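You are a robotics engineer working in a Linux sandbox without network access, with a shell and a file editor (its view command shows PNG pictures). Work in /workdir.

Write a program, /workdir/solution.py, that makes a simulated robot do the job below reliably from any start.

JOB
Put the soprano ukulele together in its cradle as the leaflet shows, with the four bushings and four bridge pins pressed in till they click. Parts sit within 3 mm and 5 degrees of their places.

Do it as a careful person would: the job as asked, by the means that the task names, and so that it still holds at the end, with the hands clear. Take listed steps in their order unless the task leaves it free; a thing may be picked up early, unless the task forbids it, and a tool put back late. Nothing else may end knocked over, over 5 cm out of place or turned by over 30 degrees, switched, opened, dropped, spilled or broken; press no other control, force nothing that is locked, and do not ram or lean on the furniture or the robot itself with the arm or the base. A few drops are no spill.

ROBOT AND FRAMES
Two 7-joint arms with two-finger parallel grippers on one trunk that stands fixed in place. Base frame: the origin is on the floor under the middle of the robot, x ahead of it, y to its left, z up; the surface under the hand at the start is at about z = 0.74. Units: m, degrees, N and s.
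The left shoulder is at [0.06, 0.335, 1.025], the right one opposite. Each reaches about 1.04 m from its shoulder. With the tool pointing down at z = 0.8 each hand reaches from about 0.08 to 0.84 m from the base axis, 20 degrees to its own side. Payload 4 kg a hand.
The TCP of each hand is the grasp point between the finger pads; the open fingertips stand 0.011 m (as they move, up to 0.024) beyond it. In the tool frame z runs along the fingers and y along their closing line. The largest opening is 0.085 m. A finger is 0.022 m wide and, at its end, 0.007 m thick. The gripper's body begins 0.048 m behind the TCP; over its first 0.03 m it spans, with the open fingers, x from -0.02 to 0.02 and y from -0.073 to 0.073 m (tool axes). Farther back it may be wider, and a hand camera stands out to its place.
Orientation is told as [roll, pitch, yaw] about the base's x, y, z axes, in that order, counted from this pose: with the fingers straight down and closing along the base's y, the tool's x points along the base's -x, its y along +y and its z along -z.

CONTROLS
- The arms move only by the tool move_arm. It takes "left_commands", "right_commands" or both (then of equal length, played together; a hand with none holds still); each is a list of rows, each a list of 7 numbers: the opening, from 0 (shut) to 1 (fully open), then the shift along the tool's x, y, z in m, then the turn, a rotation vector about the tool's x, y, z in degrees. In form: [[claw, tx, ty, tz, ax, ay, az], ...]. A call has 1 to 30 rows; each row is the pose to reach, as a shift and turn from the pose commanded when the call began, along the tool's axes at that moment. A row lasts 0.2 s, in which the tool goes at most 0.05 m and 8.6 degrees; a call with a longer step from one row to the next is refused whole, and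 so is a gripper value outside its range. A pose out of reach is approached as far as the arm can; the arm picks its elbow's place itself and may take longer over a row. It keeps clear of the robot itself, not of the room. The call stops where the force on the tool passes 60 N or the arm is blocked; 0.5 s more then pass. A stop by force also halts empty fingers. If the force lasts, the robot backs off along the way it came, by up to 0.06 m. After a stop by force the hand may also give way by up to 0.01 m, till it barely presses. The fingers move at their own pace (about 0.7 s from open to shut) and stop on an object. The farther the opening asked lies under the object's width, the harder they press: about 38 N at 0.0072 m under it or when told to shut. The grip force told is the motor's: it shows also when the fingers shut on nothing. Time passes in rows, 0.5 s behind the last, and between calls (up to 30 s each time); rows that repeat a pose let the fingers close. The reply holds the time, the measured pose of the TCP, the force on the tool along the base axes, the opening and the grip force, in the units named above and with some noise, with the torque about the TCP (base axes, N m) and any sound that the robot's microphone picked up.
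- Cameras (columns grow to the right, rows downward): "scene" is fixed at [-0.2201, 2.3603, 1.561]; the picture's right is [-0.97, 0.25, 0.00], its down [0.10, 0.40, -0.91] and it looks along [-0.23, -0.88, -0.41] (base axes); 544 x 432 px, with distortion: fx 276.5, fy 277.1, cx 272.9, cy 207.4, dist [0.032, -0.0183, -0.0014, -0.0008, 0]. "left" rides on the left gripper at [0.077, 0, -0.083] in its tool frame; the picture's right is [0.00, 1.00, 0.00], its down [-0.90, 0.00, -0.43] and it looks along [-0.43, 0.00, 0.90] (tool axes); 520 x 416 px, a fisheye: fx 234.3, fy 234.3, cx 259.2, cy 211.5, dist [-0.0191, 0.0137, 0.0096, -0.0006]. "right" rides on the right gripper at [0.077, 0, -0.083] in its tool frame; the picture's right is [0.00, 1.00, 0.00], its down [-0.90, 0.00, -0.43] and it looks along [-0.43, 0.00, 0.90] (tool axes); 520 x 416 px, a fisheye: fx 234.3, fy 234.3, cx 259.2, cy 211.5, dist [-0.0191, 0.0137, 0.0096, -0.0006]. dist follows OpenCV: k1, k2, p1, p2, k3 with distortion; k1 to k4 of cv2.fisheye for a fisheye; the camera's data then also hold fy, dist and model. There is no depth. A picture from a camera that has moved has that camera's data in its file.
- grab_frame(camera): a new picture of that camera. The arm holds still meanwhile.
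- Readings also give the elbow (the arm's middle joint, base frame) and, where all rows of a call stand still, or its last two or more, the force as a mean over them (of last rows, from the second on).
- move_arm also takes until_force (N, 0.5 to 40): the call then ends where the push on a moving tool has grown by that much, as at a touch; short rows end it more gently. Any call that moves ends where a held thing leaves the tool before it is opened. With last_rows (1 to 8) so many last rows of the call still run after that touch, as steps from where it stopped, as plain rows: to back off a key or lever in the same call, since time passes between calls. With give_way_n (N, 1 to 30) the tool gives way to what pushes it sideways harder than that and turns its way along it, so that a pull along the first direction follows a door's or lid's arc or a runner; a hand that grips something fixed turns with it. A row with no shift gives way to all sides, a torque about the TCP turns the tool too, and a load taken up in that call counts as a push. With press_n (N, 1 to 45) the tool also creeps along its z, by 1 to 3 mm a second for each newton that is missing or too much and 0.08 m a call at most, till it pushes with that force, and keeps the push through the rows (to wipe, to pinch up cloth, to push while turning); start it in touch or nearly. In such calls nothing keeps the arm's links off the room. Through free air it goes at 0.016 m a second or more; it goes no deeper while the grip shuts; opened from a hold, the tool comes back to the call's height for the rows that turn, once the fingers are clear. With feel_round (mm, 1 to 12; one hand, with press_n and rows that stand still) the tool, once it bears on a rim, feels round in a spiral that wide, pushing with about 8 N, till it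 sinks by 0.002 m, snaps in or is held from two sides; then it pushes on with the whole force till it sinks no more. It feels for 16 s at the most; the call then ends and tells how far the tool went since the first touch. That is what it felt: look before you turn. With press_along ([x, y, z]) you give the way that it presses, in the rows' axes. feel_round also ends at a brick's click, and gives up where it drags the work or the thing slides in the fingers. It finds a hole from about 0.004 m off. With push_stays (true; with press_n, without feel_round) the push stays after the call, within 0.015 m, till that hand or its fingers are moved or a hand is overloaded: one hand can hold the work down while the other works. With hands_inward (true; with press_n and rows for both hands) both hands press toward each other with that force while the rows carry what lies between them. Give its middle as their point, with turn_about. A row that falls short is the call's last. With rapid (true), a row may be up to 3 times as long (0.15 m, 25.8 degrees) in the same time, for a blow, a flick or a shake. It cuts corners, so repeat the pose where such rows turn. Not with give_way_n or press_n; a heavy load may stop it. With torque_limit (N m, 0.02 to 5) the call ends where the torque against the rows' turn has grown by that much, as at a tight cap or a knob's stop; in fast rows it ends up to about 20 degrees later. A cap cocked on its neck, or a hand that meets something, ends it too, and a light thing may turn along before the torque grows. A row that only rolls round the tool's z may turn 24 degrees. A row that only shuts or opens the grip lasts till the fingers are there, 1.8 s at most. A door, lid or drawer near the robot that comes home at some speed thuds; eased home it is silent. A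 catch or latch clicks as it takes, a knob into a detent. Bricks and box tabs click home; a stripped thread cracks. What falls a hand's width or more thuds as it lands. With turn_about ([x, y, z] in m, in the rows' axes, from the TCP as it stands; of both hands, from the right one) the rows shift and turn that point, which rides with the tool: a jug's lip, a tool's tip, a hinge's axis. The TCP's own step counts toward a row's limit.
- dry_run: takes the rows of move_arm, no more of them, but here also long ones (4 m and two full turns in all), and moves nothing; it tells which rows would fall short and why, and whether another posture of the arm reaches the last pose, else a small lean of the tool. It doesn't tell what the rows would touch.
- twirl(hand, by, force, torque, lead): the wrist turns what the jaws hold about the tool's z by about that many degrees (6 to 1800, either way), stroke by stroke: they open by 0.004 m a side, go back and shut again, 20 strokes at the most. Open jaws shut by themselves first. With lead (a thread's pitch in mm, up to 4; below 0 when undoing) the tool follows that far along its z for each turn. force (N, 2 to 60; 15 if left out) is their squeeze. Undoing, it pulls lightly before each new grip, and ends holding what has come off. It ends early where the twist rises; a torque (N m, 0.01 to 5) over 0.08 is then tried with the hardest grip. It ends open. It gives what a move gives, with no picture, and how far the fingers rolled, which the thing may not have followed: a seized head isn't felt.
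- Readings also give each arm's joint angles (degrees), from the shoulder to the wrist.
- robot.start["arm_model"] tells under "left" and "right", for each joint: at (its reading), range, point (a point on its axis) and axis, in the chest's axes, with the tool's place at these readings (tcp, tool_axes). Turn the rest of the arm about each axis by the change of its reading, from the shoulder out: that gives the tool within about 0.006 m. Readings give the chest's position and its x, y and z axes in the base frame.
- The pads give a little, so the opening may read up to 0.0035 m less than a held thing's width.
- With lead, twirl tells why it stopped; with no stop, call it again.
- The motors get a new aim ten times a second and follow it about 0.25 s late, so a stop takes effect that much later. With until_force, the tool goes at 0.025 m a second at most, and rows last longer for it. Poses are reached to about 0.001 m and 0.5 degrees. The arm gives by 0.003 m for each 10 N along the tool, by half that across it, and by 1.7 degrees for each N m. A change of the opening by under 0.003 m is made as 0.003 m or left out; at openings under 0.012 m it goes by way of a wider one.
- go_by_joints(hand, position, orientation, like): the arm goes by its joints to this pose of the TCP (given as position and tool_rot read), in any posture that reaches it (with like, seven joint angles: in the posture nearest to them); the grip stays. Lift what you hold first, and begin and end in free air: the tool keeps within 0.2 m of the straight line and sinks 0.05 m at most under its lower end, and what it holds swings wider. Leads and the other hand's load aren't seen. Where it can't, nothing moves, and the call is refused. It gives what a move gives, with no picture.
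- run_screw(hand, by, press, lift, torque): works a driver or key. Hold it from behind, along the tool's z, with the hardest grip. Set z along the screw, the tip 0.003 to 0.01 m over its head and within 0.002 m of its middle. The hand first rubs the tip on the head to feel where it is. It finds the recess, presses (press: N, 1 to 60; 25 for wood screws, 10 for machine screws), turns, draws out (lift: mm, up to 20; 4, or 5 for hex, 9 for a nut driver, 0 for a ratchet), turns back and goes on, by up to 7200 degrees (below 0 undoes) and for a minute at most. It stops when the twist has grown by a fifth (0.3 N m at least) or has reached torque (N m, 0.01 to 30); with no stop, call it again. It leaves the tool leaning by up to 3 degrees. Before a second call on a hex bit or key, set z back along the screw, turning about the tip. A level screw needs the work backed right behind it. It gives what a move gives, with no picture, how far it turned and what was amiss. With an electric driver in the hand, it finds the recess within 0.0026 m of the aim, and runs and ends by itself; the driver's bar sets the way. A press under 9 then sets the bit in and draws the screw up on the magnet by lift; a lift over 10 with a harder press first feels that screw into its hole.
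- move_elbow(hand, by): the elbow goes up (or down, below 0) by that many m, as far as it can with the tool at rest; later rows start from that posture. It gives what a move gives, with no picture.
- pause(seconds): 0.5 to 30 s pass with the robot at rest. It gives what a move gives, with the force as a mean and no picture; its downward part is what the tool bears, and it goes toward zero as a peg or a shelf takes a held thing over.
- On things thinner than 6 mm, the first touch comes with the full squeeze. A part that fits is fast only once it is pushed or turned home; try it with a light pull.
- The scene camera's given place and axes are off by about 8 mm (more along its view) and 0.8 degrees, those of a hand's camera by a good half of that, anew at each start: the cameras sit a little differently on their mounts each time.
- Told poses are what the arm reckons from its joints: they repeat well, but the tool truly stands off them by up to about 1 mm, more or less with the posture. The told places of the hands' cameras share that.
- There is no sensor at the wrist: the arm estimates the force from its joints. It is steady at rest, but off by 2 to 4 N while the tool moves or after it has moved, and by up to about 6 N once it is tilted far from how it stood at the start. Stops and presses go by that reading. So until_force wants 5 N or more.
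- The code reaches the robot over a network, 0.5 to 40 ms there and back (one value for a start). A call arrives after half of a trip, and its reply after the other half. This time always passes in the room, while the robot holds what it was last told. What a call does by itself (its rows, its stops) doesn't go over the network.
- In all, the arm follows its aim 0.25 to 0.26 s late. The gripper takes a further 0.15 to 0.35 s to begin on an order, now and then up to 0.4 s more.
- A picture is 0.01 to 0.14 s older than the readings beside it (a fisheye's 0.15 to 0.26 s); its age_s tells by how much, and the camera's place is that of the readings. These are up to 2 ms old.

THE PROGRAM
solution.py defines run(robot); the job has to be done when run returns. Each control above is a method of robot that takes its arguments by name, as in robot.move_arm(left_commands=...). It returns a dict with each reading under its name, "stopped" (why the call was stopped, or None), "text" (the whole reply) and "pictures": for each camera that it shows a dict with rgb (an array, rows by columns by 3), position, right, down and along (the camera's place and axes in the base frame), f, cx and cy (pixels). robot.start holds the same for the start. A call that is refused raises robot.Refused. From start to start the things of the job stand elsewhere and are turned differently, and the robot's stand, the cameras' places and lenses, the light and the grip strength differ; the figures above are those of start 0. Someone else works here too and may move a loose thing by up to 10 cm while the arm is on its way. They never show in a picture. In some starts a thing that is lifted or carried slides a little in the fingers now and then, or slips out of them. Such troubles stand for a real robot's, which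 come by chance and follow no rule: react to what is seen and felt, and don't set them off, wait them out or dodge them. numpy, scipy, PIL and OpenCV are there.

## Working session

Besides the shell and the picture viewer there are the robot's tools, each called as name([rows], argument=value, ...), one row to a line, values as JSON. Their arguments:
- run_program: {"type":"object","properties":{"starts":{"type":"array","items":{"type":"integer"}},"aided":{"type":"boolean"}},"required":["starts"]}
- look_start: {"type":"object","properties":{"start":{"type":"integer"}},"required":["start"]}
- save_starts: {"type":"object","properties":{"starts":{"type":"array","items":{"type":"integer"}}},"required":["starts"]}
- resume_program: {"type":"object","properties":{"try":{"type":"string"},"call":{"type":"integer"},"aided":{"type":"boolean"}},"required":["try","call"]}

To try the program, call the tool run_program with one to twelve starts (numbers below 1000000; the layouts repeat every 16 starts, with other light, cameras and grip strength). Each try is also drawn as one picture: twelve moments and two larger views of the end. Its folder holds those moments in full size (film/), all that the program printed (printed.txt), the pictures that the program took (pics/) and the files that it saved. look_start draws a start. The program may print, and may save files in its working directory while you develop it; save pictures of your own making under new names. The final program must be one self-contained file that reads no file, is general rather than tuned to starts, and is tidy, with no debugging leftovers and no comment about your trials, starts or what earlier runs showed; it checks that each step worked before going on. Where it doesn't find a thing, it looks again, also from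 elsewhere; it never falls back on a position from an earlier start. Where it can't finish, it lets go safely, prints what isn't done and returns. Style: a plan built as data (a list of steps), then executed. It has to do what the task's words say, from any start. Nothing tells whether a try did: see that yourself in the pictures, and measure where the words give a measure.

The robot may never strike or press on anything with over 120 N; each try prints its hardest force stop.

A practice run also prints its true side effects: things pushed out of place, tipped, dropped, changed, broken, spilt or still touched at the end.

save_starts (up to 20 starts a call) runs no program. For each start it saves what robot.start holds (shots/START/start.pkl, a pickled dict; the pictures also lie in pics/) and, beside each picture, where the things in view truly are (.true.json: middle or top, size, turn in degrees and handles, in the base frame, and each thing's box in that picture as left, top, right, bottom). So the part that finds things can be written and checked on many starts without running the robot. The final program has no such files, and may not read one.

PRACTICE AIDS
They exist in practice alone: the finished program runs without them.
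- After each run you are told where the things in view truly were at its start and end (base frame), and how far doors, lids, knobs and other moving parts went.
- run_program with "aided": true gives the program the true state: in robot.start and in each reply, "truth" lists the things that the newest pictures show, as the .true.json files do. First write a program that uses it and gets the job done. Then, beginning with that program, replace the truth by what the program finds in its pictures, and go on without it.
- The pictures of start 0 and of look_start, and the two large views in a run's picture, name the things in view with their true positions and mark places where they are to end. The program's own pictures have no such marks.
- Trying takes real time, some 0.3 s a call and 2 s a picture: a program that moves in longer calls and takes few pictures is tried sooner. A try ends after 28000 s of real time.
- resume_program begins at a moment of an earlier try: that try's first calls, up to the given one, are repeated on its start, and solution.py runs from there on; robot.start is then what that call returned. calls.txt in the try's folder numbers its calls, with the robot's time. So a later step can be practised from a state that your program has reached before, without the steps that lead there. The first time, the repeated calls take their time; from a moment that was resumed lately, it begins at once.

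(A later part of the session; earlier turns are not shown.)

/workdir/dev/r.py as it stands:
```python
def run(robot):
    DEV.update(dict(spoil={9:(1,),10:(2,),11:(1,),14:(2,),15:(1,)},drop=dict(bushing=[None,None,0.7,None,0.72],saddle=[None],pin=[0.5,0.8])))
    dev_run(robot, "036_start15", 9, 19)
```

View /workdir/v/a.png

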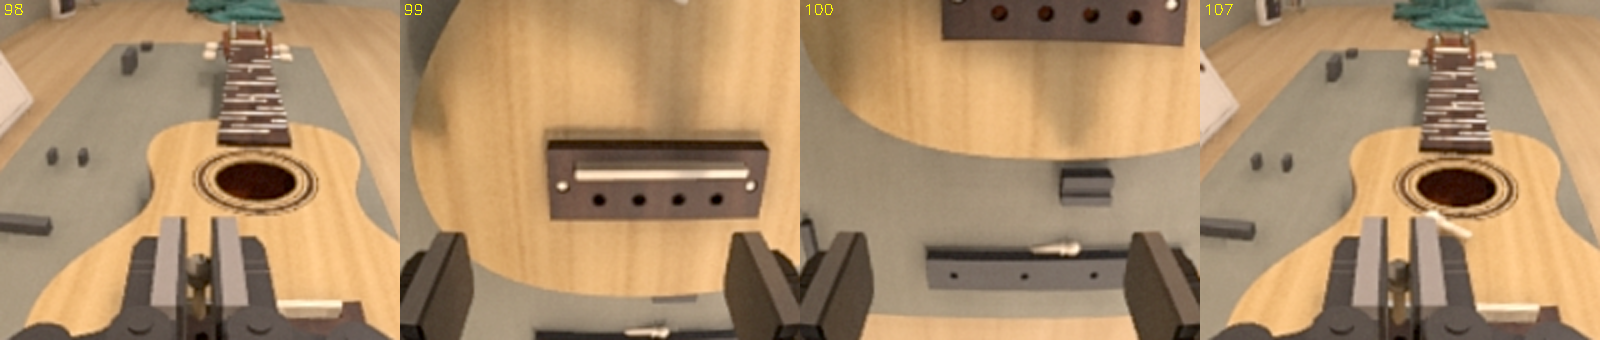

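```bash
cd /workdir && wc -l src/* && cat src/60_work*
```

```text
   84 src/10_geometry.py
  307 src/20_vision.py
  129 src/30_shapes.py
  188 src/33_kit.py
  169 src/35_search.py
  228 src/40_hand.py
  144 src/50_bench.py
  498 src/60_work.py
   30 src/90_run.py
 1777 total


# ---------------------------------------------------------------- taking and fitting parts

@dataclass(eq=False)
class Joint:
    """A place that a part goes to."""
    name: str
    kind: Kind
    base: Kind
    landmarks: Shape        # what shows of the base when the part's turn comes
    seat: np.ndarray        # the part's pose in the base's frame
    entry: float            # how high over its seat the part meets its guides
    guided: float           # under this height its guides have surely taken it
    release: float = -2.0   # how far down the fingers take it
    push_at: float = 0.0    # the y on the part at which it is pressed home
    clicks: bool = False    # whether it has to be pressed in till it clicks
    part: Part = None


# Where each hand turns parts over: x, y, z in the body's frame, and the yaw of the tool.
STAGES = {"left": (0, 138, 0, 90), "right": (0, -198.5, 5, 180)}

# part: its pose, spun to suit the grip; proper: whether it can be fitted or turned over with that grip
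Grip = namedtuple("Grip", "tool width opening part proper")


def upright_grip(kind, place):
    x, y, z, yaw = kind.grip
    return above(place @ turn(X, -kind.tip), x, y, z + fingertip(kind.width), yaw)


def reachable_grip(hand, kind, place):
    """The tool's pose for taking a part, leaned as far as needed; its higher pad still reaches the usual depth."""
    upright = upright_grip(kind, place)
    tool = hand.leaning(upright, Z * fingertip(kind.width))
    pitch, roll = abs((inv(upright) @ tool)[2, :2])
    return pose((kind.width / 2 * roll - 11 * pitch) * upright[:3, 2]) @ tool


def proper_grips(hand, part):
    """The grips with which a part can be fitted or turned over, the handiest first."""
    kind = part.kind
    spins = [0] if kind.tip else range(0, 360, kind.period or 30)
    level = part.pose if kind.period or kind.tip else part.pose @ turn(Z, -heading(part.pose[:, 0]))
    places = sorted((level @ turn(Z, spin) for spin in spins), key=lambda T: -upright_grip(kind, T)[0, 0])
    return [Grip(reachable_grip(hand, kind, place @ slide @ slide), kind.width, kind.width + play, place, True)
            for place in places for slide in (kind.slides if kind.long else [shift()]) for play in (12, 6)]


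def rough_grips(hand, part):
    """Grips that only serve to get a small part away from something, the firmest first."""
    kind, grips = part.kind, []
    yaws = sorted(range(0, 360, 90 if kind.period else 15), key=lambda yaw: min(yaw % 90, -yaw % 90))
    for (pitch, reaches), yaw in product(((0, (0, -5, 5, -8, 8)), (30, (0,)), (-25, (0,)), (48, (0,))), yaws):
        frame = part.pose @ turn(X, -kind.tip) @ turn(Z, yaw)
        corners = apply(inv(frame) @ part.pose, kind.shape.corners)
        low, high = corners.min(0), corners.max(0)
        width, depth = min(high[1] - low[1], 85), max(low[2] + 1.5, -12) if pitch else kind.grip[2]
        for x in reaches:
            tool = (above(frame, x, (low[1] + high[1]) / 2, depth) @ turn(Y, pitch)
                    @ shift(9 * np.sign(pitch), 0, -fingertip(width)))
            if width < 75 and not kind.long and hand.arm.stretch(tool) < 716:
                grips.append(Grip(tool, width, width + 6, part.pose, False))
    return grips


def squared(kind, held):
    """A part's pose in the tool's frame once the pads have centred it and squared it up; a broad one keeps its list."""
    tip = shift(z=fingertip(kind.width))
    upright = upright_grip(kind, np.eye(4)) @ tip
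    kept = (1, 0, 1, kind.width > 20, 1, 0)
    return tip @ inv(upright @ nudge(as_six(inv(upright) @ inv(held) @ tip) * kept))


def recognise(part, views):
    """Decides from some close pictures which way up and which way round a part lies."""
    fits = [(fit(views, form.shape, part.pose @ turn(Z, spin), [1, 1, 1.5, 0.3, 0.3, 3], (3, 2, 2)), form)
            for form in part.kind.forms for spin in ((0, 180) if form.period == 360 else (0,))
            if abs(form.shape.middle[2] - part.kind.shape.middle[2]) < 0.1]
    note("recognise", [(part.kind.forms.index(form), seen.scores) for seen, form in fits])
    seen, part.kind = max(fits, key=lambda item: item[0].score + item[1].odds)
    part.pose = seen.pose


def misfit(part, seat):
    """How far a part is from a pose: across and up in millimetres, and in degrees."""
    off = inv(seat) @ part.pose
    way = apply(off, part.kind.shape.middle) - part.kind.shape.middle
    period = part.kind.period
    spin = (roll_of(off) + period / 2) % period - period / 2 if period else 0
    return norm(way[:2]), way[2], np.hypot(angle_between(off[:3, 2], Z), spin)


class Work(Bench):
    """The assembly, one part at a time."""

    def __init__(self, robot):
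        super().__init__(robot)
        self.body = None
        self.done = []                  # the joints that have their parts
        self.failed = []                # poses of the tool at which a grip came to nothing

    def base_of(self, joint):
        if self.body is None:
            self.body = Part(BODIES, self.board, fitted=True)
        return next(part for part in [self.body] + self.parts if part.kind is joint.base)

    def seat_of(self, joint):
        return self.base_of(joint).pose @ joint.seat

    def choose_grip(self, hand, part):
        """The handiest grip for which there is room; if it can be helped, one that keeps the part in sight."""
        relief = self.relief(without=part)
        grips = [grip for grip in proper_grips(hand, part) + rough_grips(hand, part) if relief.leaves_room(grip.tool, grip.opening)]
        if not grips:
            raise Doubtful("there is no room for the fingers beside it")
        return min(grips, key=lambda grip: (
            sum(np.less(gap_between(grip.tool, tool), (6, 25)).all() for tool in self.failed), not grip.proper,
            not relief.in_sight((grip.tool @ hand.mount)[:3, 3], part.middle)))

    def awkwardness(self, hand, part):
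        try:
            return 0 if self.choose_grip(hand, part).proper else 1
        except Trouble:
            return 2

    def examine(self, hand, part):
        """Looks at a loose part from straight above and from just short of taking it; returns the grip for it."""
        kind, views = part.kind, []
        for back, up in [(60, 35)] if kind is PINS else [(60, 35), (0, 16)]:
            grip = self.choose_grip(hand, part)
            spot = hand.in_reach(shift(z=up) @ grip.tool @ shift(x=-back), 719)
            while not self.relief().leaves_room(shift(z=-6) @ spot, grip.opening):
                spot = hand.in_reach(shift(z=4) @ spot, 719)
            if back:
                hand.travel(spot, self.height(CLEAR), grip.opening)
            else:
                self.go(hand, spot, grip.opening)
            views += witnesses([hand.look()], part.middle, self.relief(without=part))
            if views:
                if kind is PINS:
                    self.notice_pins(views[0], part.middle)
                seen = best_fit(views, kind.shape, part.pose, kind.slides, [3, 3, 1.5 if len(views) > 1 else 0.5, 0.3, 0.3, 5])
                note("examine", kind.name, seen, part.pose)
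                if seen.scores[0] < 0.8 * kind.least or seen.scores[-1] < 0.5 * kind.least:
                    raise Doubtful("it is not where it was seen")
                part.pose = seen.pose
        if part.sureness < 1 and views and len(kind.forms) > 1:
            recognise(part, views)
        return self.choose_grip(hand, part)

    def feel_floor(self, hand, grip):
        """Lowers the open fingers onto what a thin part lies on; returns the grip for that height."""
        growth = fingertip(grip.width) - fingertip(grip.opening)
        if hand.lower(shift(z=-2 - growth) @ grip.tool, 6, pace=3) > 4:
            return grip
        hand.lower(shift(z=-2.5) @ hand.tool, 6, pace=1)
        rise = shift(z=hand.tool[2, 3] + growth + 0.7 - grip.tool[2, 3])
        note("floor", rise[2, 3], hand.force)
        hand.move(rise @ grip.tool)
        return grip._replace(tool=rise @ grip.tool, part=rise @ grip.part)

    def take(self, hand, part, grip):
        """Grips a part and lifts it off."""
        kind = part.kind
        self.failed.append(grip.tool)
        self.go(hand, hand.in_reach(shift(z=14) @ grip.tool, 719), grip.opening)
        if kind.thin:
            grip = self.feel_floor(hand, grip)
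        else:
            hand.lower(grip.tool, 8, pace=4)
        if hand.tool[2, 3] > grip.tool[2, 3] + 2:
            raise Lost("something is in the way of the fingers")
        hand.fingers(0)
        note("grip", hand.gap, hand.tool[2, 3] - grip.tool[2, 3])
        hand.least_gap = 0.45 * kind.width if grip.proper else 1.3
        if hand.gap < hand.least_gap:
            raise Lost("the fingers closed on nothing")
        self.failed.pop()
        part.pose, held = grip.part, inv(hand.tool) @ grip.part
        hand.load, hand.held = part, squared(kind, held) if grip.proper else held
        hand.rise(12, pace=4, until_force=12)
        if hand.reply["stopped"]:
            hand.move(grip.tool)
            hand.fingers(grip.opening)
            raise Lost("it does not come away")

    def glide(self, hand, target):
        """Goes to over a pose of the tool, keeping low over all that is on the way."""
        relief, points = self.relief(without=hand.load), hand_underside(max(hand.gap, hand.opening))
        if hand.load:
            points = np.vstack([points, apply(hand.held, hand.load.kind.shape.bulk)])
        path = [hand.aim] + hand.way_to(target, pace=25)
        needs = [max(T[2, 3], T[2, 3] + 10 - min(relief.gap(apply(V, points)) for V in np.linspace(T, U, 4)))
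                 for T, U in zip(path, path[1:] + path[-1:])]
        rows = np.arange(len(path))
        heights = (needs - 25 * np.maximum(abs(rows - rows[:, None] + 0.5) - 1.5, 0)).max(1)
        path = [hand.in_reach(at_height(T, height), 719) for T, height in zip(path, heights)]
        hand.follow(hand.way_to(path[0]) + path[1:])

    def go(self, hand, target, opening=0):
        """Takes a hand and its load to a pose of the tool; a long part is turned only once it is there."""
        hand.opening = opening
        if hand.load and hand.load.kind.long and gap_between(hand.tool, target)[1] > 30:
            self.glide(hand, pose(target[:3, 3], hand.tool[:3, :3]))
        if norm((target - hand.aim)[:2, 3]) > 3 or gap_between(hand.aim, target)[1] > 3:
            self.glide(hand, target)
        hand.travel(target, hand.aim[2, 3])

    def lay_aside(self, hand, keep_clear=()):
        """Lays the held part on the nearest free stretch of the workboard or the table."""
        part, here = hand.load, hand.tool
        relief = Relief(self.board, [p for p in self.parts if p is not part] + list(keep_clear))
        corners = apply(here @ hand.held, part.kind.shape.corners) - here[:3, 3]
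        patch = Plot(np.eye(4), *zip(corners.min(0)[:2] - 30, corners.max(0)[:2] + 30), 3).points
        spots = Plot(self.board, (-230, 130), (-420, 400), 10).points.reshape(-1, 3)
        for spot in spots[np.argsort(norm(spots - here[:3, 3]))]:
            floor = relief.under(patch + spot)
            target = at_height(pose(spot, here[:3, :3]), floor.max() - corners[:, 2].min())
            if np.ptp(floor) < 1 and floor.max() < self.height(BOARD + 1) and relief.leaves_room(shift(z=2) @ target, 85):
                break
        self.go(hand, shift(z=10) @ target)
        hand.lower(shift(z=-3) @ target, 6, pace=2)
        part.pose = hand.tool @ hand.held
        hand.fingers(hand.gap + 10)
        hand.rise(25)

    def turn_over(self, hand):
        """Sets the held part down on top of the instrument, a quarter turn nearer to upright."""
        part, stage = hand.load, apply(self.board, STAGES[hand.side][:3])
        tool = above(self.board, 0, 0, 0, STAGES[hand.side][3]) @ turn(Y, 82)
        corners = apply(tool @ hand.held, part.kind.shape.corners)
        tool = pose(stage - np.r_[corners.mean(0)[:2], corners[:, 2].min()]) @ tool
        self.go(hand, self.upright(shift(z=10) @ tool))
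        hand.move(shift(z=10) @ tool)
        high = hand.lower(shift(z=-5) @ tool, 6)
        note("set down", high - 5, hand.force, hand.elbow, hand.joints)
        part.kind = part.kind.righted
        part.pose = pose(stage) @ turn(Z, heading((tool @ hand.held)[:, 0])) @ part.kind.lying(0)
        hand.fingers(hand.gap + 8)
        hand.rise(30)
        hand.move(self.upright(hand.tool))

    def measure_hold(self, hand, taken, views):
        """Finds in some pictures how a part sits in the fingers."""
        kind = hand.load.kind
        pivot = shift(z=fingertip(kind.width))
        starts = kind.slides[:3] if kind.long else [shift(x) for x in (0, 3, -3, 6, -6)]
        spread = [1, 0.3, 0.4, 1, 2, 1] if kind.period == 360 else [1, 0, 0.3, 0, 0.5, 0]
        if kind is PINS:
            pivot, starts, spread = pose(taken[:3, 3]), [turn(X, tip) for tip in (5, 0, 10)], [1.5, 0.2, 0.15, 0, 4, 1]
        seen = best_fit([view.riding() for view in views], kind.in_hand or kind.shape, taken, starts, spread,
                        (4, 3, 2, 2), pivot)
        note("hold", kind.name, seen._replace(pose=hand.tool @ seen.pose), hand.tool @ taken, hand.tool @ pivot)
        hand.held = seen.pose if seen.score > 0.25 else taken

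    def bare(self, part, views):
        """Some pictures, less the parts that have been fitted on top of one."""
        later = [other for other in self.parts if other.fitted and other.pose[2, 3] > part.pose[2, 3] + 2]
        return [view.behind([s for other in later for s in other.kind.shape.solids_at(other.pose)]) for view in views]

    def measure_base(self, joint, views, covered=False):
        """Finds anew where a joint's base lies, and tells whether it showed; what has been fitted moves with it."""
        base = self.base_of(joint)
        level = self.height(sum(done.seat[2, 3] for done in self.done if done.part is base))
        guess = shift(*base.pose[:2, 3], base.pose[2, 3] if covered else level) @ turn(Z, heading(base.pose[:, 0]))
        seen = fit(self.bare(base, views), joint.landmarks, guess, [1.5, 1.5, 0.1 if covered else 0.7, 0.1, 0.1, 0.5])
        note("base", joint.base.name, seen, guess, self.seat_of(joint))
        if seen.score < 0.3:
            return False
        base.pose = seen.pose
        for done in self.done:
            if done.base is joint.base is not BODIES:
                done.part.pose = self.seat_of(done)
        return True

    def tool_at(self, hand, joint, height):
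        """The tool's pose when the held part is at a height over its seat."""
        return self.seat_of(joint) @ shift(z=height) @ inv(hand.held)

    def line_up(self, hand, joint, taken):
        """Brings the held part just over its place, and measures both until the pictures ask for no more change."""
        kind, views = joint.kind, []
        if kind is PINS:
            lookouts = [self.tool_at(hand, joint, joint.entry + 10) @ shift(0, y, z) for y, z in ((30, -82), (-30, -76))]
        else:
            lookouts = [self.tool_at(hand, joint, joint.entry + 22) @ (shift(y=45) if kind.long else shift(x=-60))]
        if hand.tool[2, 2] < -0.7:
            self.go(hand, self.upright(lookouts[0]) if kind is PINS else lookouts[0])
        for lookout in lookouts:
            if max(gap_between(hand.aim, lookout)) > 3:
                hand.move(lookout, settle=3)
            views.append(hand.look())
        self.measure_hold(hand, taken, views)
        hand.move(self.tool_at(hand, joint, joint.entry + 16))
        for _ in range(3):
            hand.poise(self.tool_at(hand, joint, joint.entry + (9 if kind is PINS else 6)), pace=4, until_force=8)
            entry, latest = self.tool_at(hand, joint, joint.entry), hand.look()
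            self.measure_hold(hand, taken, views + [latest] if kind is PINS else [latest])
            if not self.measure_base(joint, [view.behind(kind.shape.solids_at(view.tool @ hand.held))
                                             for view in views + [latest]]):
                raise Trouble(f"the {joint.base.name} is not where it was")
            if max(gap_between(entry, self.tool_at(hand, joint, joint.entry))) < 2.5:
                return

    def insert(self, hand, joint):
        """Lines the held part up with its place, tries lightly here and there till it goes in, and lets it go."""
        taken, hand.clicked = hand.held, False
        for offsets in joint.kind.tries:
            self.line_up(hand, joint, taken)
            slid = hand.held[0, 3] - PINS.grip[1] if joint.kind is PINS else 0
            if abs(slid) > 3:
                raise Trouble("it has slid in the fingers")
            release = joint.release + slid
            for x, y, spin in offsets:
                seated = self.seat_of(joint) @ shift(x, y) @ turn(Z, spin) @ inv(hand.held)
                hand.poise(shift(z=joint.entry + 2) @ seated, pace=4)
                note("poised", as_six(inv(shift(z=joint.entry + 2) @ seated) @ hand.tool), hand.elbow)
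                high = hand.lower(shift(z=release) @ seated, 6) + release
                note("lowered", x, y, spin, high, hand.force, as_six(inv(seated) @ hand.tool))
                if high < joint.guided:
                    if high > release + 2 and joint.clicks:
                        high = hand.lower(at_height(hand.tool, seated[2, 3] + release), 9) + release
                        note("again", high, hand.force, as_six(inv(seated) @ hand.tool))
                    joint.part, hand.load.pose = hand.load, hand.tool @ hand.held
                    hand.fingers(joint.kind.width + 7)
                    hand.rise(22)
                    return
                hand.move(at_height(hand.aim, seated[2, 3] + joint.entry + 3), pace=4, settle=0, until_force=8)
        raise Trouble("it does not go in")

    def upright(self, tool):
        """A pose that is pitched over, pitched back till the tool points down, a little higher."""
        return shift(z=25) @ pose(tool[:3, 3]) @ turn(Z, heading(tool[:3, 1]) - 90) @ DOWN

    def over_seat(self, joint, z):
        """The tool pointing down at a height over the spot at which a part is pressed."""
        frame = self.base_of(joint).pose @ pose(joint.seat[:3, 3])
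        return above(frame, 0, joint.push_at, z, joint.kind.grip[3])

    def touch(self, hand, joint):
        """Sets the fingertips on a part, close astride a tuner's post; returns their pose were it home."""
        opening = 6 if joint.kind is BUSHINGS else 0
        home = self.over_seat(joint, (3.7 if joint.kind is PINS else 0) + fingertip(opening))
        home = hand.leaning(home, Z * fingertip(opening), 712)
        hand.travel(shift(z=20) @ home, hand.tool[2, 3], 2 * opening)
        if opening:
            hand.lower(shift(z=3.5) @ home, 6, pace=4)
            hand.fingers(opening)
            note("astride", hand.tool[2, 3] - home[2, 3], hand.gap, hand.force, hand.reply[hand.side + "_grip_force"])
        hand.lower(shift(z=-3) @ home, 6, pace=2)
        note("touch", hand.tool[2, 3] - home[2, 3], hand.gap, hand.force)
        if hand.tool[2, 3] < home[2, 3] - 2.3:
            raise Lost("it is not in its place")
        return home

    def press(self, hand, home, forces):
        """Presses on what the fingers touch, ever harder until it clicks; tells whether it did."""
        for force in forces:
            high = hand.lower(shift(z=-20) @ home, force, pace=1) - 20
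            note("pushed", force, high, hand.gap, hand.force, hand.reply[hand.side + "_grip_force"], hand.clicked)
            hand.move(hand.tool)
            if hand.clicked:
                break
        if hand.opening:
            hand.fingers(20)
        hand.rise(22)
        return hand.clicked

    def look_at_place(self, hand, joint):
        """Two pictures of a part's place, from which its base is measured anew."""
        views = []
        for back in (0, 60):
            spot = hand.in_reach(self.over_seat(joint, 45) @ shift(x=-back), 712)
            hand.travel(spot, spot[2, 3], 70)
            views.append(hand.look())
        self.measure_base(joint, [view.behind(joint.kind.shape.solids_at(joint.part.pose)) for view in views],
                          joint.kind is not PINS)
        return views

    def inspect(self, joint, views):
        """Finds a part at its place in some pictures; returns its misfit."""
        kind, seat = joint.kind, self.seat_of(joint)
        spread = [1.5, 1.5, 3, 0, 0, 0] if joint.clicks else [1.5, 1.5, 3, 2, 2, 2]
        seen = fit(self.bare(joint.part, views), PIN_HEAD if kind is PINS else kind.shape, seat, spread)
        note("inspect", kind.name, seen, seat)
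        if min(seen.scores) < 0.5 * kind.least:
            raise Lost("it does not show in its place")
        joint.part.pose = seen.pose
        return misfit(joint.part, seat)

    def settle_in(self, hand, joint):
        """Checks a part that was let go in its place, and presses it down if it stands proud."""
        for force in (14, 25, None):
            across, up, angle = self.inspect(joint, self.look_at_place(hand, joint))
            note("misfit", across, up, angle)
            if across < 2 and abs(up) < (1.5 if force == 14 else 2.7) and angle < 3:
                return
            if force is None or across > 3.5 or angle > 15:
                raise Trouble("it does not sit in its place")
            self.press(hand, self.touch(hand, joint), [force])

    def click_in(self, hand, joint):
        """Presses a part that was let go in its place until it clicks."""
        if joint.kind is PINS:
            hand.move(self.upright(hand.tool))
        self.look_at_place(hand, joint)
        if not self.press(hand, self.touch(hand, joint), (26, 33, 40)):
            raise Trouble("it does not click")

    def fetch(self, hand, part):
        """Takes a part so that it can be fitted; if need be, it is first moved to a free place and set upright."""
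        for _ in range(5):
            grip = self.examine(hand, part)
            self.take(hand, part, grip)
            if not grip.proper:
                self.lay_aside(hand)
            elif part.kind.righted:
                self.turn_over(hand)
            else:
                return
        raise Trouble("it cannot be got at")

    def let_go(self, hand):
        """Leaves a hand empty, pointing down and clear of the work."""
        if not hand.load:
            hand.fingers(hand.gap + 6)
        hand.rise(25)
        if hand.tool[2, 2] > -0.7:
            hand.move(self.upright(hand.tool))
        if hand.load:
            self.lay_aside(hand)

    def recover(self, hand, part, trouble):
        """Empties the hand after a mishap with a part, and looks for the part if it is gone."""
        print(f"The {part.kind.name}: {trouble}.")
        note("TROUBLE", as_six(inv(self.board) @ hand.tool))
        point = hand.tool[:3, 3]
        try:
            self.let_go(hand)
        except Lost as slip:
            return self.recover(hand, part, slip)
        if isinstance(trouble, Doubtful):
            self.doubts.append(part)
            point = part.middle
        if isinstance(trouble, Lost):
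            self.parts.remove(part)
            self.search_near(part.kind, point)

    def assemble(self, joint):
        """Fits a part, starting anew whenever something goes wrong."""
        for _ in range(10):
            self.locate(joint.kind)
            hand = self.take_hand(joint.kind.side)
            part = min(self.loose(joint.kind),
                       key=lambda part: (part is not joint.part, part.sureness < 0.25, self.awkwardness(hand, part)))
            try:
                self.fetch(hand, part)
                self.insert(hand, joint)
                (self.click_in if joint.clicks else self.settle_in)(hand, joint)
            except Trouble as trouble:
                self.recover(hand, part, trouble)
            else:
                part.pose, part.fitted = self.seat_of(joint), True
                self.done.append(joint)
                return
        raise Trouble("it went wrong every time")

    def make_way(self, joint):
        """Moves the pins that could not be got at once the part of a joint is in its place."""
        fitted = Part(joint.kind, self.seat_of(joint))
        for _ in range(6):
            pins = [pin for pin in self.loose(PINS) if (abs(apply(inv(fitted.pose), pin.middle)[:2] + (0, 145)) < (60, 155)).all()]
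            if not pins:
                return
            hand = self.take_hand(PINS.side)
            try:
                self.take(hand, pins[0], self.examine(hand, pins[0]))
                self.lay_aside(hand, [fitted])
            except Trouble as trouble:
                self.recover(hand, pins[0], trouble)

    def check(self, joints):
        """Looks whether some parts that lie close together still sit in their places."""
        hand = self.take_hand(joints[0].kind.side)
        hand.rise(30)
        views = self.look_at_place(hand, joints[0])
        for joint in joints:
            across, up, angle = misfit(joint.part, self.seat_of(joint)) if joint.kind is NECKS else self.inspect(joint, views)
            note("misfit", across, up, angle)
            if np.hypot(across, up) > 3 or angle > 5:
                print(f"{joint.name} has left its place")

    def stand_clear(self):
        for hand in self.hands.values():
            self.let_go(hand)
            self.park(hand)
```

```bash
cd /workdir && cat src/90_run* && cat dev/go.sh dev/build.sh && cat dev/harness.py
```

```text
# ---------------------------------------------------------------- the plan

def make_plan():
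    """The steps in the leaflet's order, each as (what it achieves, action, arguments)."""
    joints = [
        Joint("the neck", NECKS, BODIES, BODY, shift(0, -73.2, 0), entry=39, guided=12, push_at=-12),
        Joint("the fretboard", FRETBOARDS, NECKS, NECK, shift(0, -171.6, 5), entry=5.6, guided=4.5, push_at=112),
        Joint("the nut", NUTS, NECKS, HEAD, shift(0, -175.05, 7.4), entry=8.6, guided=2.3),
        *[Joint(f"bushing {n}", BUSHINGS, NECKS, HEAD, shift(x, y, 3.5), entry=15, guided=11, release=1.8, clicks=True)
          for n, (x, y) in enumerate(POSTS, 1)],
        Joint("the bridge", BRIDGES, BODIES, BODY, shift(0, 107, 8), entry=6, guided=2.5),
        Joint("the saddle", SADDLES, BRIDGES, BRIDGE, shift(0, -6.95, 4.5), entry=5.5, guided=2.5),
        *[Joint(f"pin {n}", PINS, BRIDGES, BRIDGE, shift(x, 5, 4.9) @ turn(Z, 5), entry=16.3, guided=14.3, release=9.5,
                clicks=True) for n, x in enumerate(STRINGS[::-1], 1)],
    ]
    return [
        ("find the body", Work.find_body),
        ("tune the left camera", Work.tune_camera, "left"),
        ("look over the left half of the bench", Work.survey, "left"),
        ("tune the right camera", Work.tune_camera, "right"),
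        ("look over the right half of the bench", Work.survey, "right"),
        ("find the parts", Work.take_stock),
        ("make way for the neck", Work.make_way, joints[0]),
        *[(f"fit {joint.name}", Work.assemble, joint) for joint in joints],
        ("check the bushings, the nut and the fretboard", Work.check, joints[6:0:-1]),
        ("check the bridge, the saddle, the pins and the neck", Work.check, joints[7:] + joints[:1]),
        ("take the hands away", Work.stand_clear),
    ]
#!/bin/bash
# usage: go.sh [run first [last [DEV]]]
cd /workdir
if [ -z "$1" ]; then printf 'def run(robot):\n    dev_run(robot)\n' > dev/r.py
else printf 'def run(robot):\n    DEV.update(%s)\n    dev_run(robot, "%s", %d, %d)\n' "${4:-dict()}" "$(basename runs/$1*)" $2 ${3:-99} > dev/r.py
python3 -c "import pickle,glob;print(glob.glob('runs/$1*')[0][5:], 'call', pickle.load(open(glob.glob('runs/$1*/state_%02d.pkl'%$2)[0],'rb'))['call'])"; fi
dev/build.sh 90 dev/harness.py dev/r.py
#!/bin/bash
# usage: build.sh upto extra...
cd /workdir; up=$1; shift
files=$(ls src/[0-9]*.py | awk -v u=$up '{n=substr($0,5,2); if (n<=u) print}')
cat $files "$@" > solution.py; python3 -m py_compile solution.py && wc -l solution.py


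# ---- dev harness
import pickle as _pk, time as _tm, traceback as _tb, sys as _sys, io as _io
np.set_printoptions(precision=2, suppress=True, linewidth=200)
LOG = []; DEV = {}; _NOTES = open('notes.txt', 'w'); _R = {}; _TRACE = open('trace.txt', 'w')
def _fmt(a):
    if isinstance(a, (float, np.floating)): return '%.2f' % a
    return str(a)
def note(*a):
    a = list(a)
    for i, x in enumerate(a):
        if isinstance(x, Fit):
            G = a[i + 1]; axes = a[i + 2] if len(a) > i + 2 else G
            a = a[:i] + [as_six(inv(axes) @ x.pose @ inv(G) @ axes), x.scores, '#%d' % (len(LOG) - 1)]
            LOG[-1].setdefault('fits', []).append((a[0], a[1], x.pose, G)); break
    r = _R.get('r')
    _NOTES.write('%4d %6.1f ' % (r.n if r else 0, r.t if r else 0) + ' '.join(map(_fmt, a)) + '\n'); _NOTES.flush()
_print = print
def print(*a):
    _print(*a); note('PRINT', *a)
def _logged_look(self):
    g = self.robot.grab_frame(camera=self.side)
    view = View(g['pictures'][self.side], self)
    self.tool = view.tool
    view.entry = dict(side=self.side, pic=g['pictures'][self.side], gap=self.gap, truth=g.get('truth'), mount=self.mount, told_mount=self.told_mount, balance=self.balance, t=self.reply.get('t'), n=len(LOG))
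    LOG.append(view.entry)
    return view
Hand.look = _logged_look
def dump(**more):
    _pk.dump((LOG, more), open('log.pkl', 'wb'))
def truth(reply, name):
    return [(t['centre'], t['yaw'], t['tilt']) for t in reply.get('truth') or [] if name in t['name']]
class _Counting:
    """wraps the robot: counts calls, notes sounds and stops"""
    def __init__(s, robot): s._r = robot; s.n = 0; s.t = 0; s.start = robot.start; s.Refused = robot.Refused; _R['r'] = s
    def __getattr__(s, k):
        f = getattr(s._r, k)
        def g(*a, **kw):
            r = f(*a, **kw); s.n += 1; s.t = r.get('t', s.t)
            ex = [l[:230] for l in r['text'].split('\n') if not l.startswith(('left_', 'right_', 'chest', 't:')) and 'joints allow' not in l and 'changed by as much' not in l and k != 'grab_frame']
            if ex: note('   >', *ex)
            side = 'left' if 'left_commands' in kw or kw.get('hand') == 'left' else 'right'
            if k != 'grab_frame':
                rows = kw.get(side + '_commands', [[0]])
                _TRACE.write('%4d %6.1f %s %s rows %d open %.1f %s | pos %s rot %s gap %.1f grip %.0f F %s elb %.0f j %s\n' % (s.n, s.t, k[:5], side[0], len(rows), rows[-1][0] * 85,
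                    {a: b for a, b in kw.items() if a in ('until_force', 'press_n')} or '', np.array(r[side + '_position']) * 1000, np.array(r[side + '_tool_rot']),
                    r[side + '_finger_gap'] * 1000, r[side + '_grip_force'], np.array(r[side + '_ft_force']), r[side + '_elbow'][2] * 1000, np.round(r[side + '_joint angles']).astype(int))); _TRACE.flush()
            return r
        return g
def _kinds(): return {k.name: k for k in KINDS + [BODIES]} | {k.name + str(k.forms.index(k)): k for k in TOPPLED}
def _kname(k): return k.name + (str(k.forms.index(k)) if k.righted else '')
def save_state(b, plan, name):
    P = lambda p: (_kname(p.kind), p.pose, p.fitted)
    d = dict(board=b.board, body=b.body.pose if b.body else None, parts=[P(p) for p in b.parts], call=_R['r'].n,
             joints={s[0]: b.parts.index(s[2].part) for s in plan if s[1] is Work.assemble and s[2].part in b.parts},
             hands={k: {a: v for a, v in h.__dict__.items() if a not in ('robot', 'reply', 'first_view', 'arm', 'load')} | {'arm': h.arm.__dict__} for k, h in b.hands.items()})
    _pk.dump(d, open('state_%s.pkl' % name, 'wb'))
def load_state(robot, plan, path):
    d = _pk.load(open(path, 'rb')); b = Work.__new__(Work); K = _kinds()
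    b.board = d['board']; b.body = None if d['body'] is None else Part(BODIES, d['body'], True); b.doubts = []; b.views = []; b.done = []; b.failed = []
    b.parts = [Part(K[n], T, f) for n, T, f in d['parts']]; b.hands = {}; robot.n = d['call']
    for s in plan:
        if s[0] in d['joints']: s[2].part = b.parts[d['joints'][s[0]]]; b.done += [s[2]] * s[2].part.fitted
    r = robot.pause(seconds=0.5)
    for k, hd in d['hands'].items():
        h = Hand.__new__(Hand); h.__dict__.update(hd); h.arm = Arm.__new__(Arm); h.arm.__dict__.update(hd['arm']); h.robot = robot; h.load = h.held = None; h.read(r); b.hands[k] = h
    return b
_follow = Hand.follow
def _dropping_follow(self, path, **options):
    todo = DEV.get('drop', {}).get(self.load.kind.name) if self.load and not options and DEV.get('inserting') and norm((path[-1] - path[0])[:2, 3]) > 60 else None
    frac = todo.pop(0) if todo else None
    if frac is None: return _follow(self, path, **options)
    k = min(max(int(frac * len(path)) - 2, 0), 26); path = (path + [path[-1]] * 4)[:k + 4]
    rows = [[(self.opening if i < k else min(self.gap + 12, 85)) / 85, *(as_six(inv(self.aim) @ T) * [0.001, 0.001, 0.001, 1, 1, 1]).tolist()] for i, T in enumerate(path)]
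    self.read(self.robot.move_arm(**{self.side + '_commands': rows})); self.aim = self.tool; self.load = None; self.opening = self.gap
    raise Lost('DROPPED')
Hand.follow = _dropping_follow
_insert = Work.insert
def _flagged_insert(self, *a):
    DEV['inserting'] = True
    try: return _insert(self, *a)
    finally: DEV['inserting'] = False
Work.insert = _flagged_insert
def _truths(name, entries, board):
    T = {}
    for e in entries:
        for t in e['truth'] or []:
            if t['name'].endswith(name): T[tuple(apply(inv(board), np.array(t['centre']) * 1000).round().astype(int).tolist())] = (round(t['yaw'] + 90), t['tilt'])
    return T
def _belief(w, p): return '%s %s yaw %.0f sure %.2f' % (_kname(p.kind), apply(inv(w.board), p.middle).round(), heading(p.pose[:, 0]), p.sureness)
_search = Work.search_near
def _noted_search(self, kind, point):
    n = len(self.parts); t0 = _tm.time(); _search(self, kind, point)
    note('SEARCH', [_belief(self, p) for p in self.parts[n:]], 'truth', _truths(kind.name, LOG[-2:], self.board), '#%d' % (len(LOG) - 1), 'real %.0f' % (_tm.time() - t0))
Work.search_near = _noted_search
_examine = Work.examine
def _noted_examine(self, hand, part):
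    try: return _examine(self, hand, part)
    finally:
        T = _truths(part.kind.name, LOG[-2:], self.board); c = apply(inv(self.board), part.middle)
        if T and (part.sureness < 1 or part.kind.righted): note('BELIEF', _belief(self, part), 'truth', min(T.items(), key=lambda i: norm(np.array(i[0]) - c)), '#%d' % (len(LOG) - 1))
Work.examine = _noted_examine
def spoil(work, kind, turns, aside=True):
    """dev only: turns the next part of a kind over, by so many quarter turns, and forgets it"""
    hand = work.take_hand(kind.side); part = min(work.loose(kind), key=lambda p: work.awkwardness(hand, p))
    forms = kind.forms
    for k in range(turns):
        if len(forms) == 3: part.kind = replace(forms[2] if k == 0 else forms[1], righted=forms[1] if k == 0 else forms[2])
        else: part.kind = forms[0].toppled(forms[0].shape, 6, 180); part.kind.righted = forms[1]
        grip = work.choose_grip(hand, part); work.take(hand, part, grip); work.turn_over(hand)
    if aside:
        grip = work.choose_grip(hand, part); work.take(hand, part, grip); work.lay_aside(hand)
    work.parts.remove(part); work.search_near(kind, part.middle)
def rel(A, B): return as_six(inv(A) @ B)
def dev_run(robot, resume=None, first=0, last=99):
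    """resume: run folder whose state before step `first` is loaded"""
    robot = _Counting(robot); plan = make_plan(); t0 = _tm.time()
    work = load_state(robot, plan, '/workdir/runs/%s/state_%02d.pkl' % (resume, first)) if resume else Work(robot)
    try:
        for n, (what, action, *arguments) in enumerate(plan):
            if first <= n <= last:
                if n >= 6: save_state(work, plan, '%02d' % n)
                note('==== step', n, what, 'real %.0f' % (_tm.time() - t0))
                if n in DEV.get('spoil', {}): spoil(work, arguments[0].kind, *DEV['spoil'][n])
                try: action(work, *arguments)
                except Trouble as trouble:
                    if not (DEV.get('drop') or DEV.get('spoil')) or n in (7, 8, 14): raise
                    print('FAILED', what, trouble)
                if action is Work.take_stock: note([(p.kind.name, rel(work.board, p.pose)[:3].round().tolist(), round(p.sureness, 2)) for p in work.parts if p.sureness < 1])
        save_state(work, plan, '%02d' % (min(last, len(plan) - 1) + 1))
    except Exception:
        note(_tb.format_exc()); _print('step', n, _tb.format_exc()[-120:])
    finally:
        dump(body=work.board)
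    return work, plan
```

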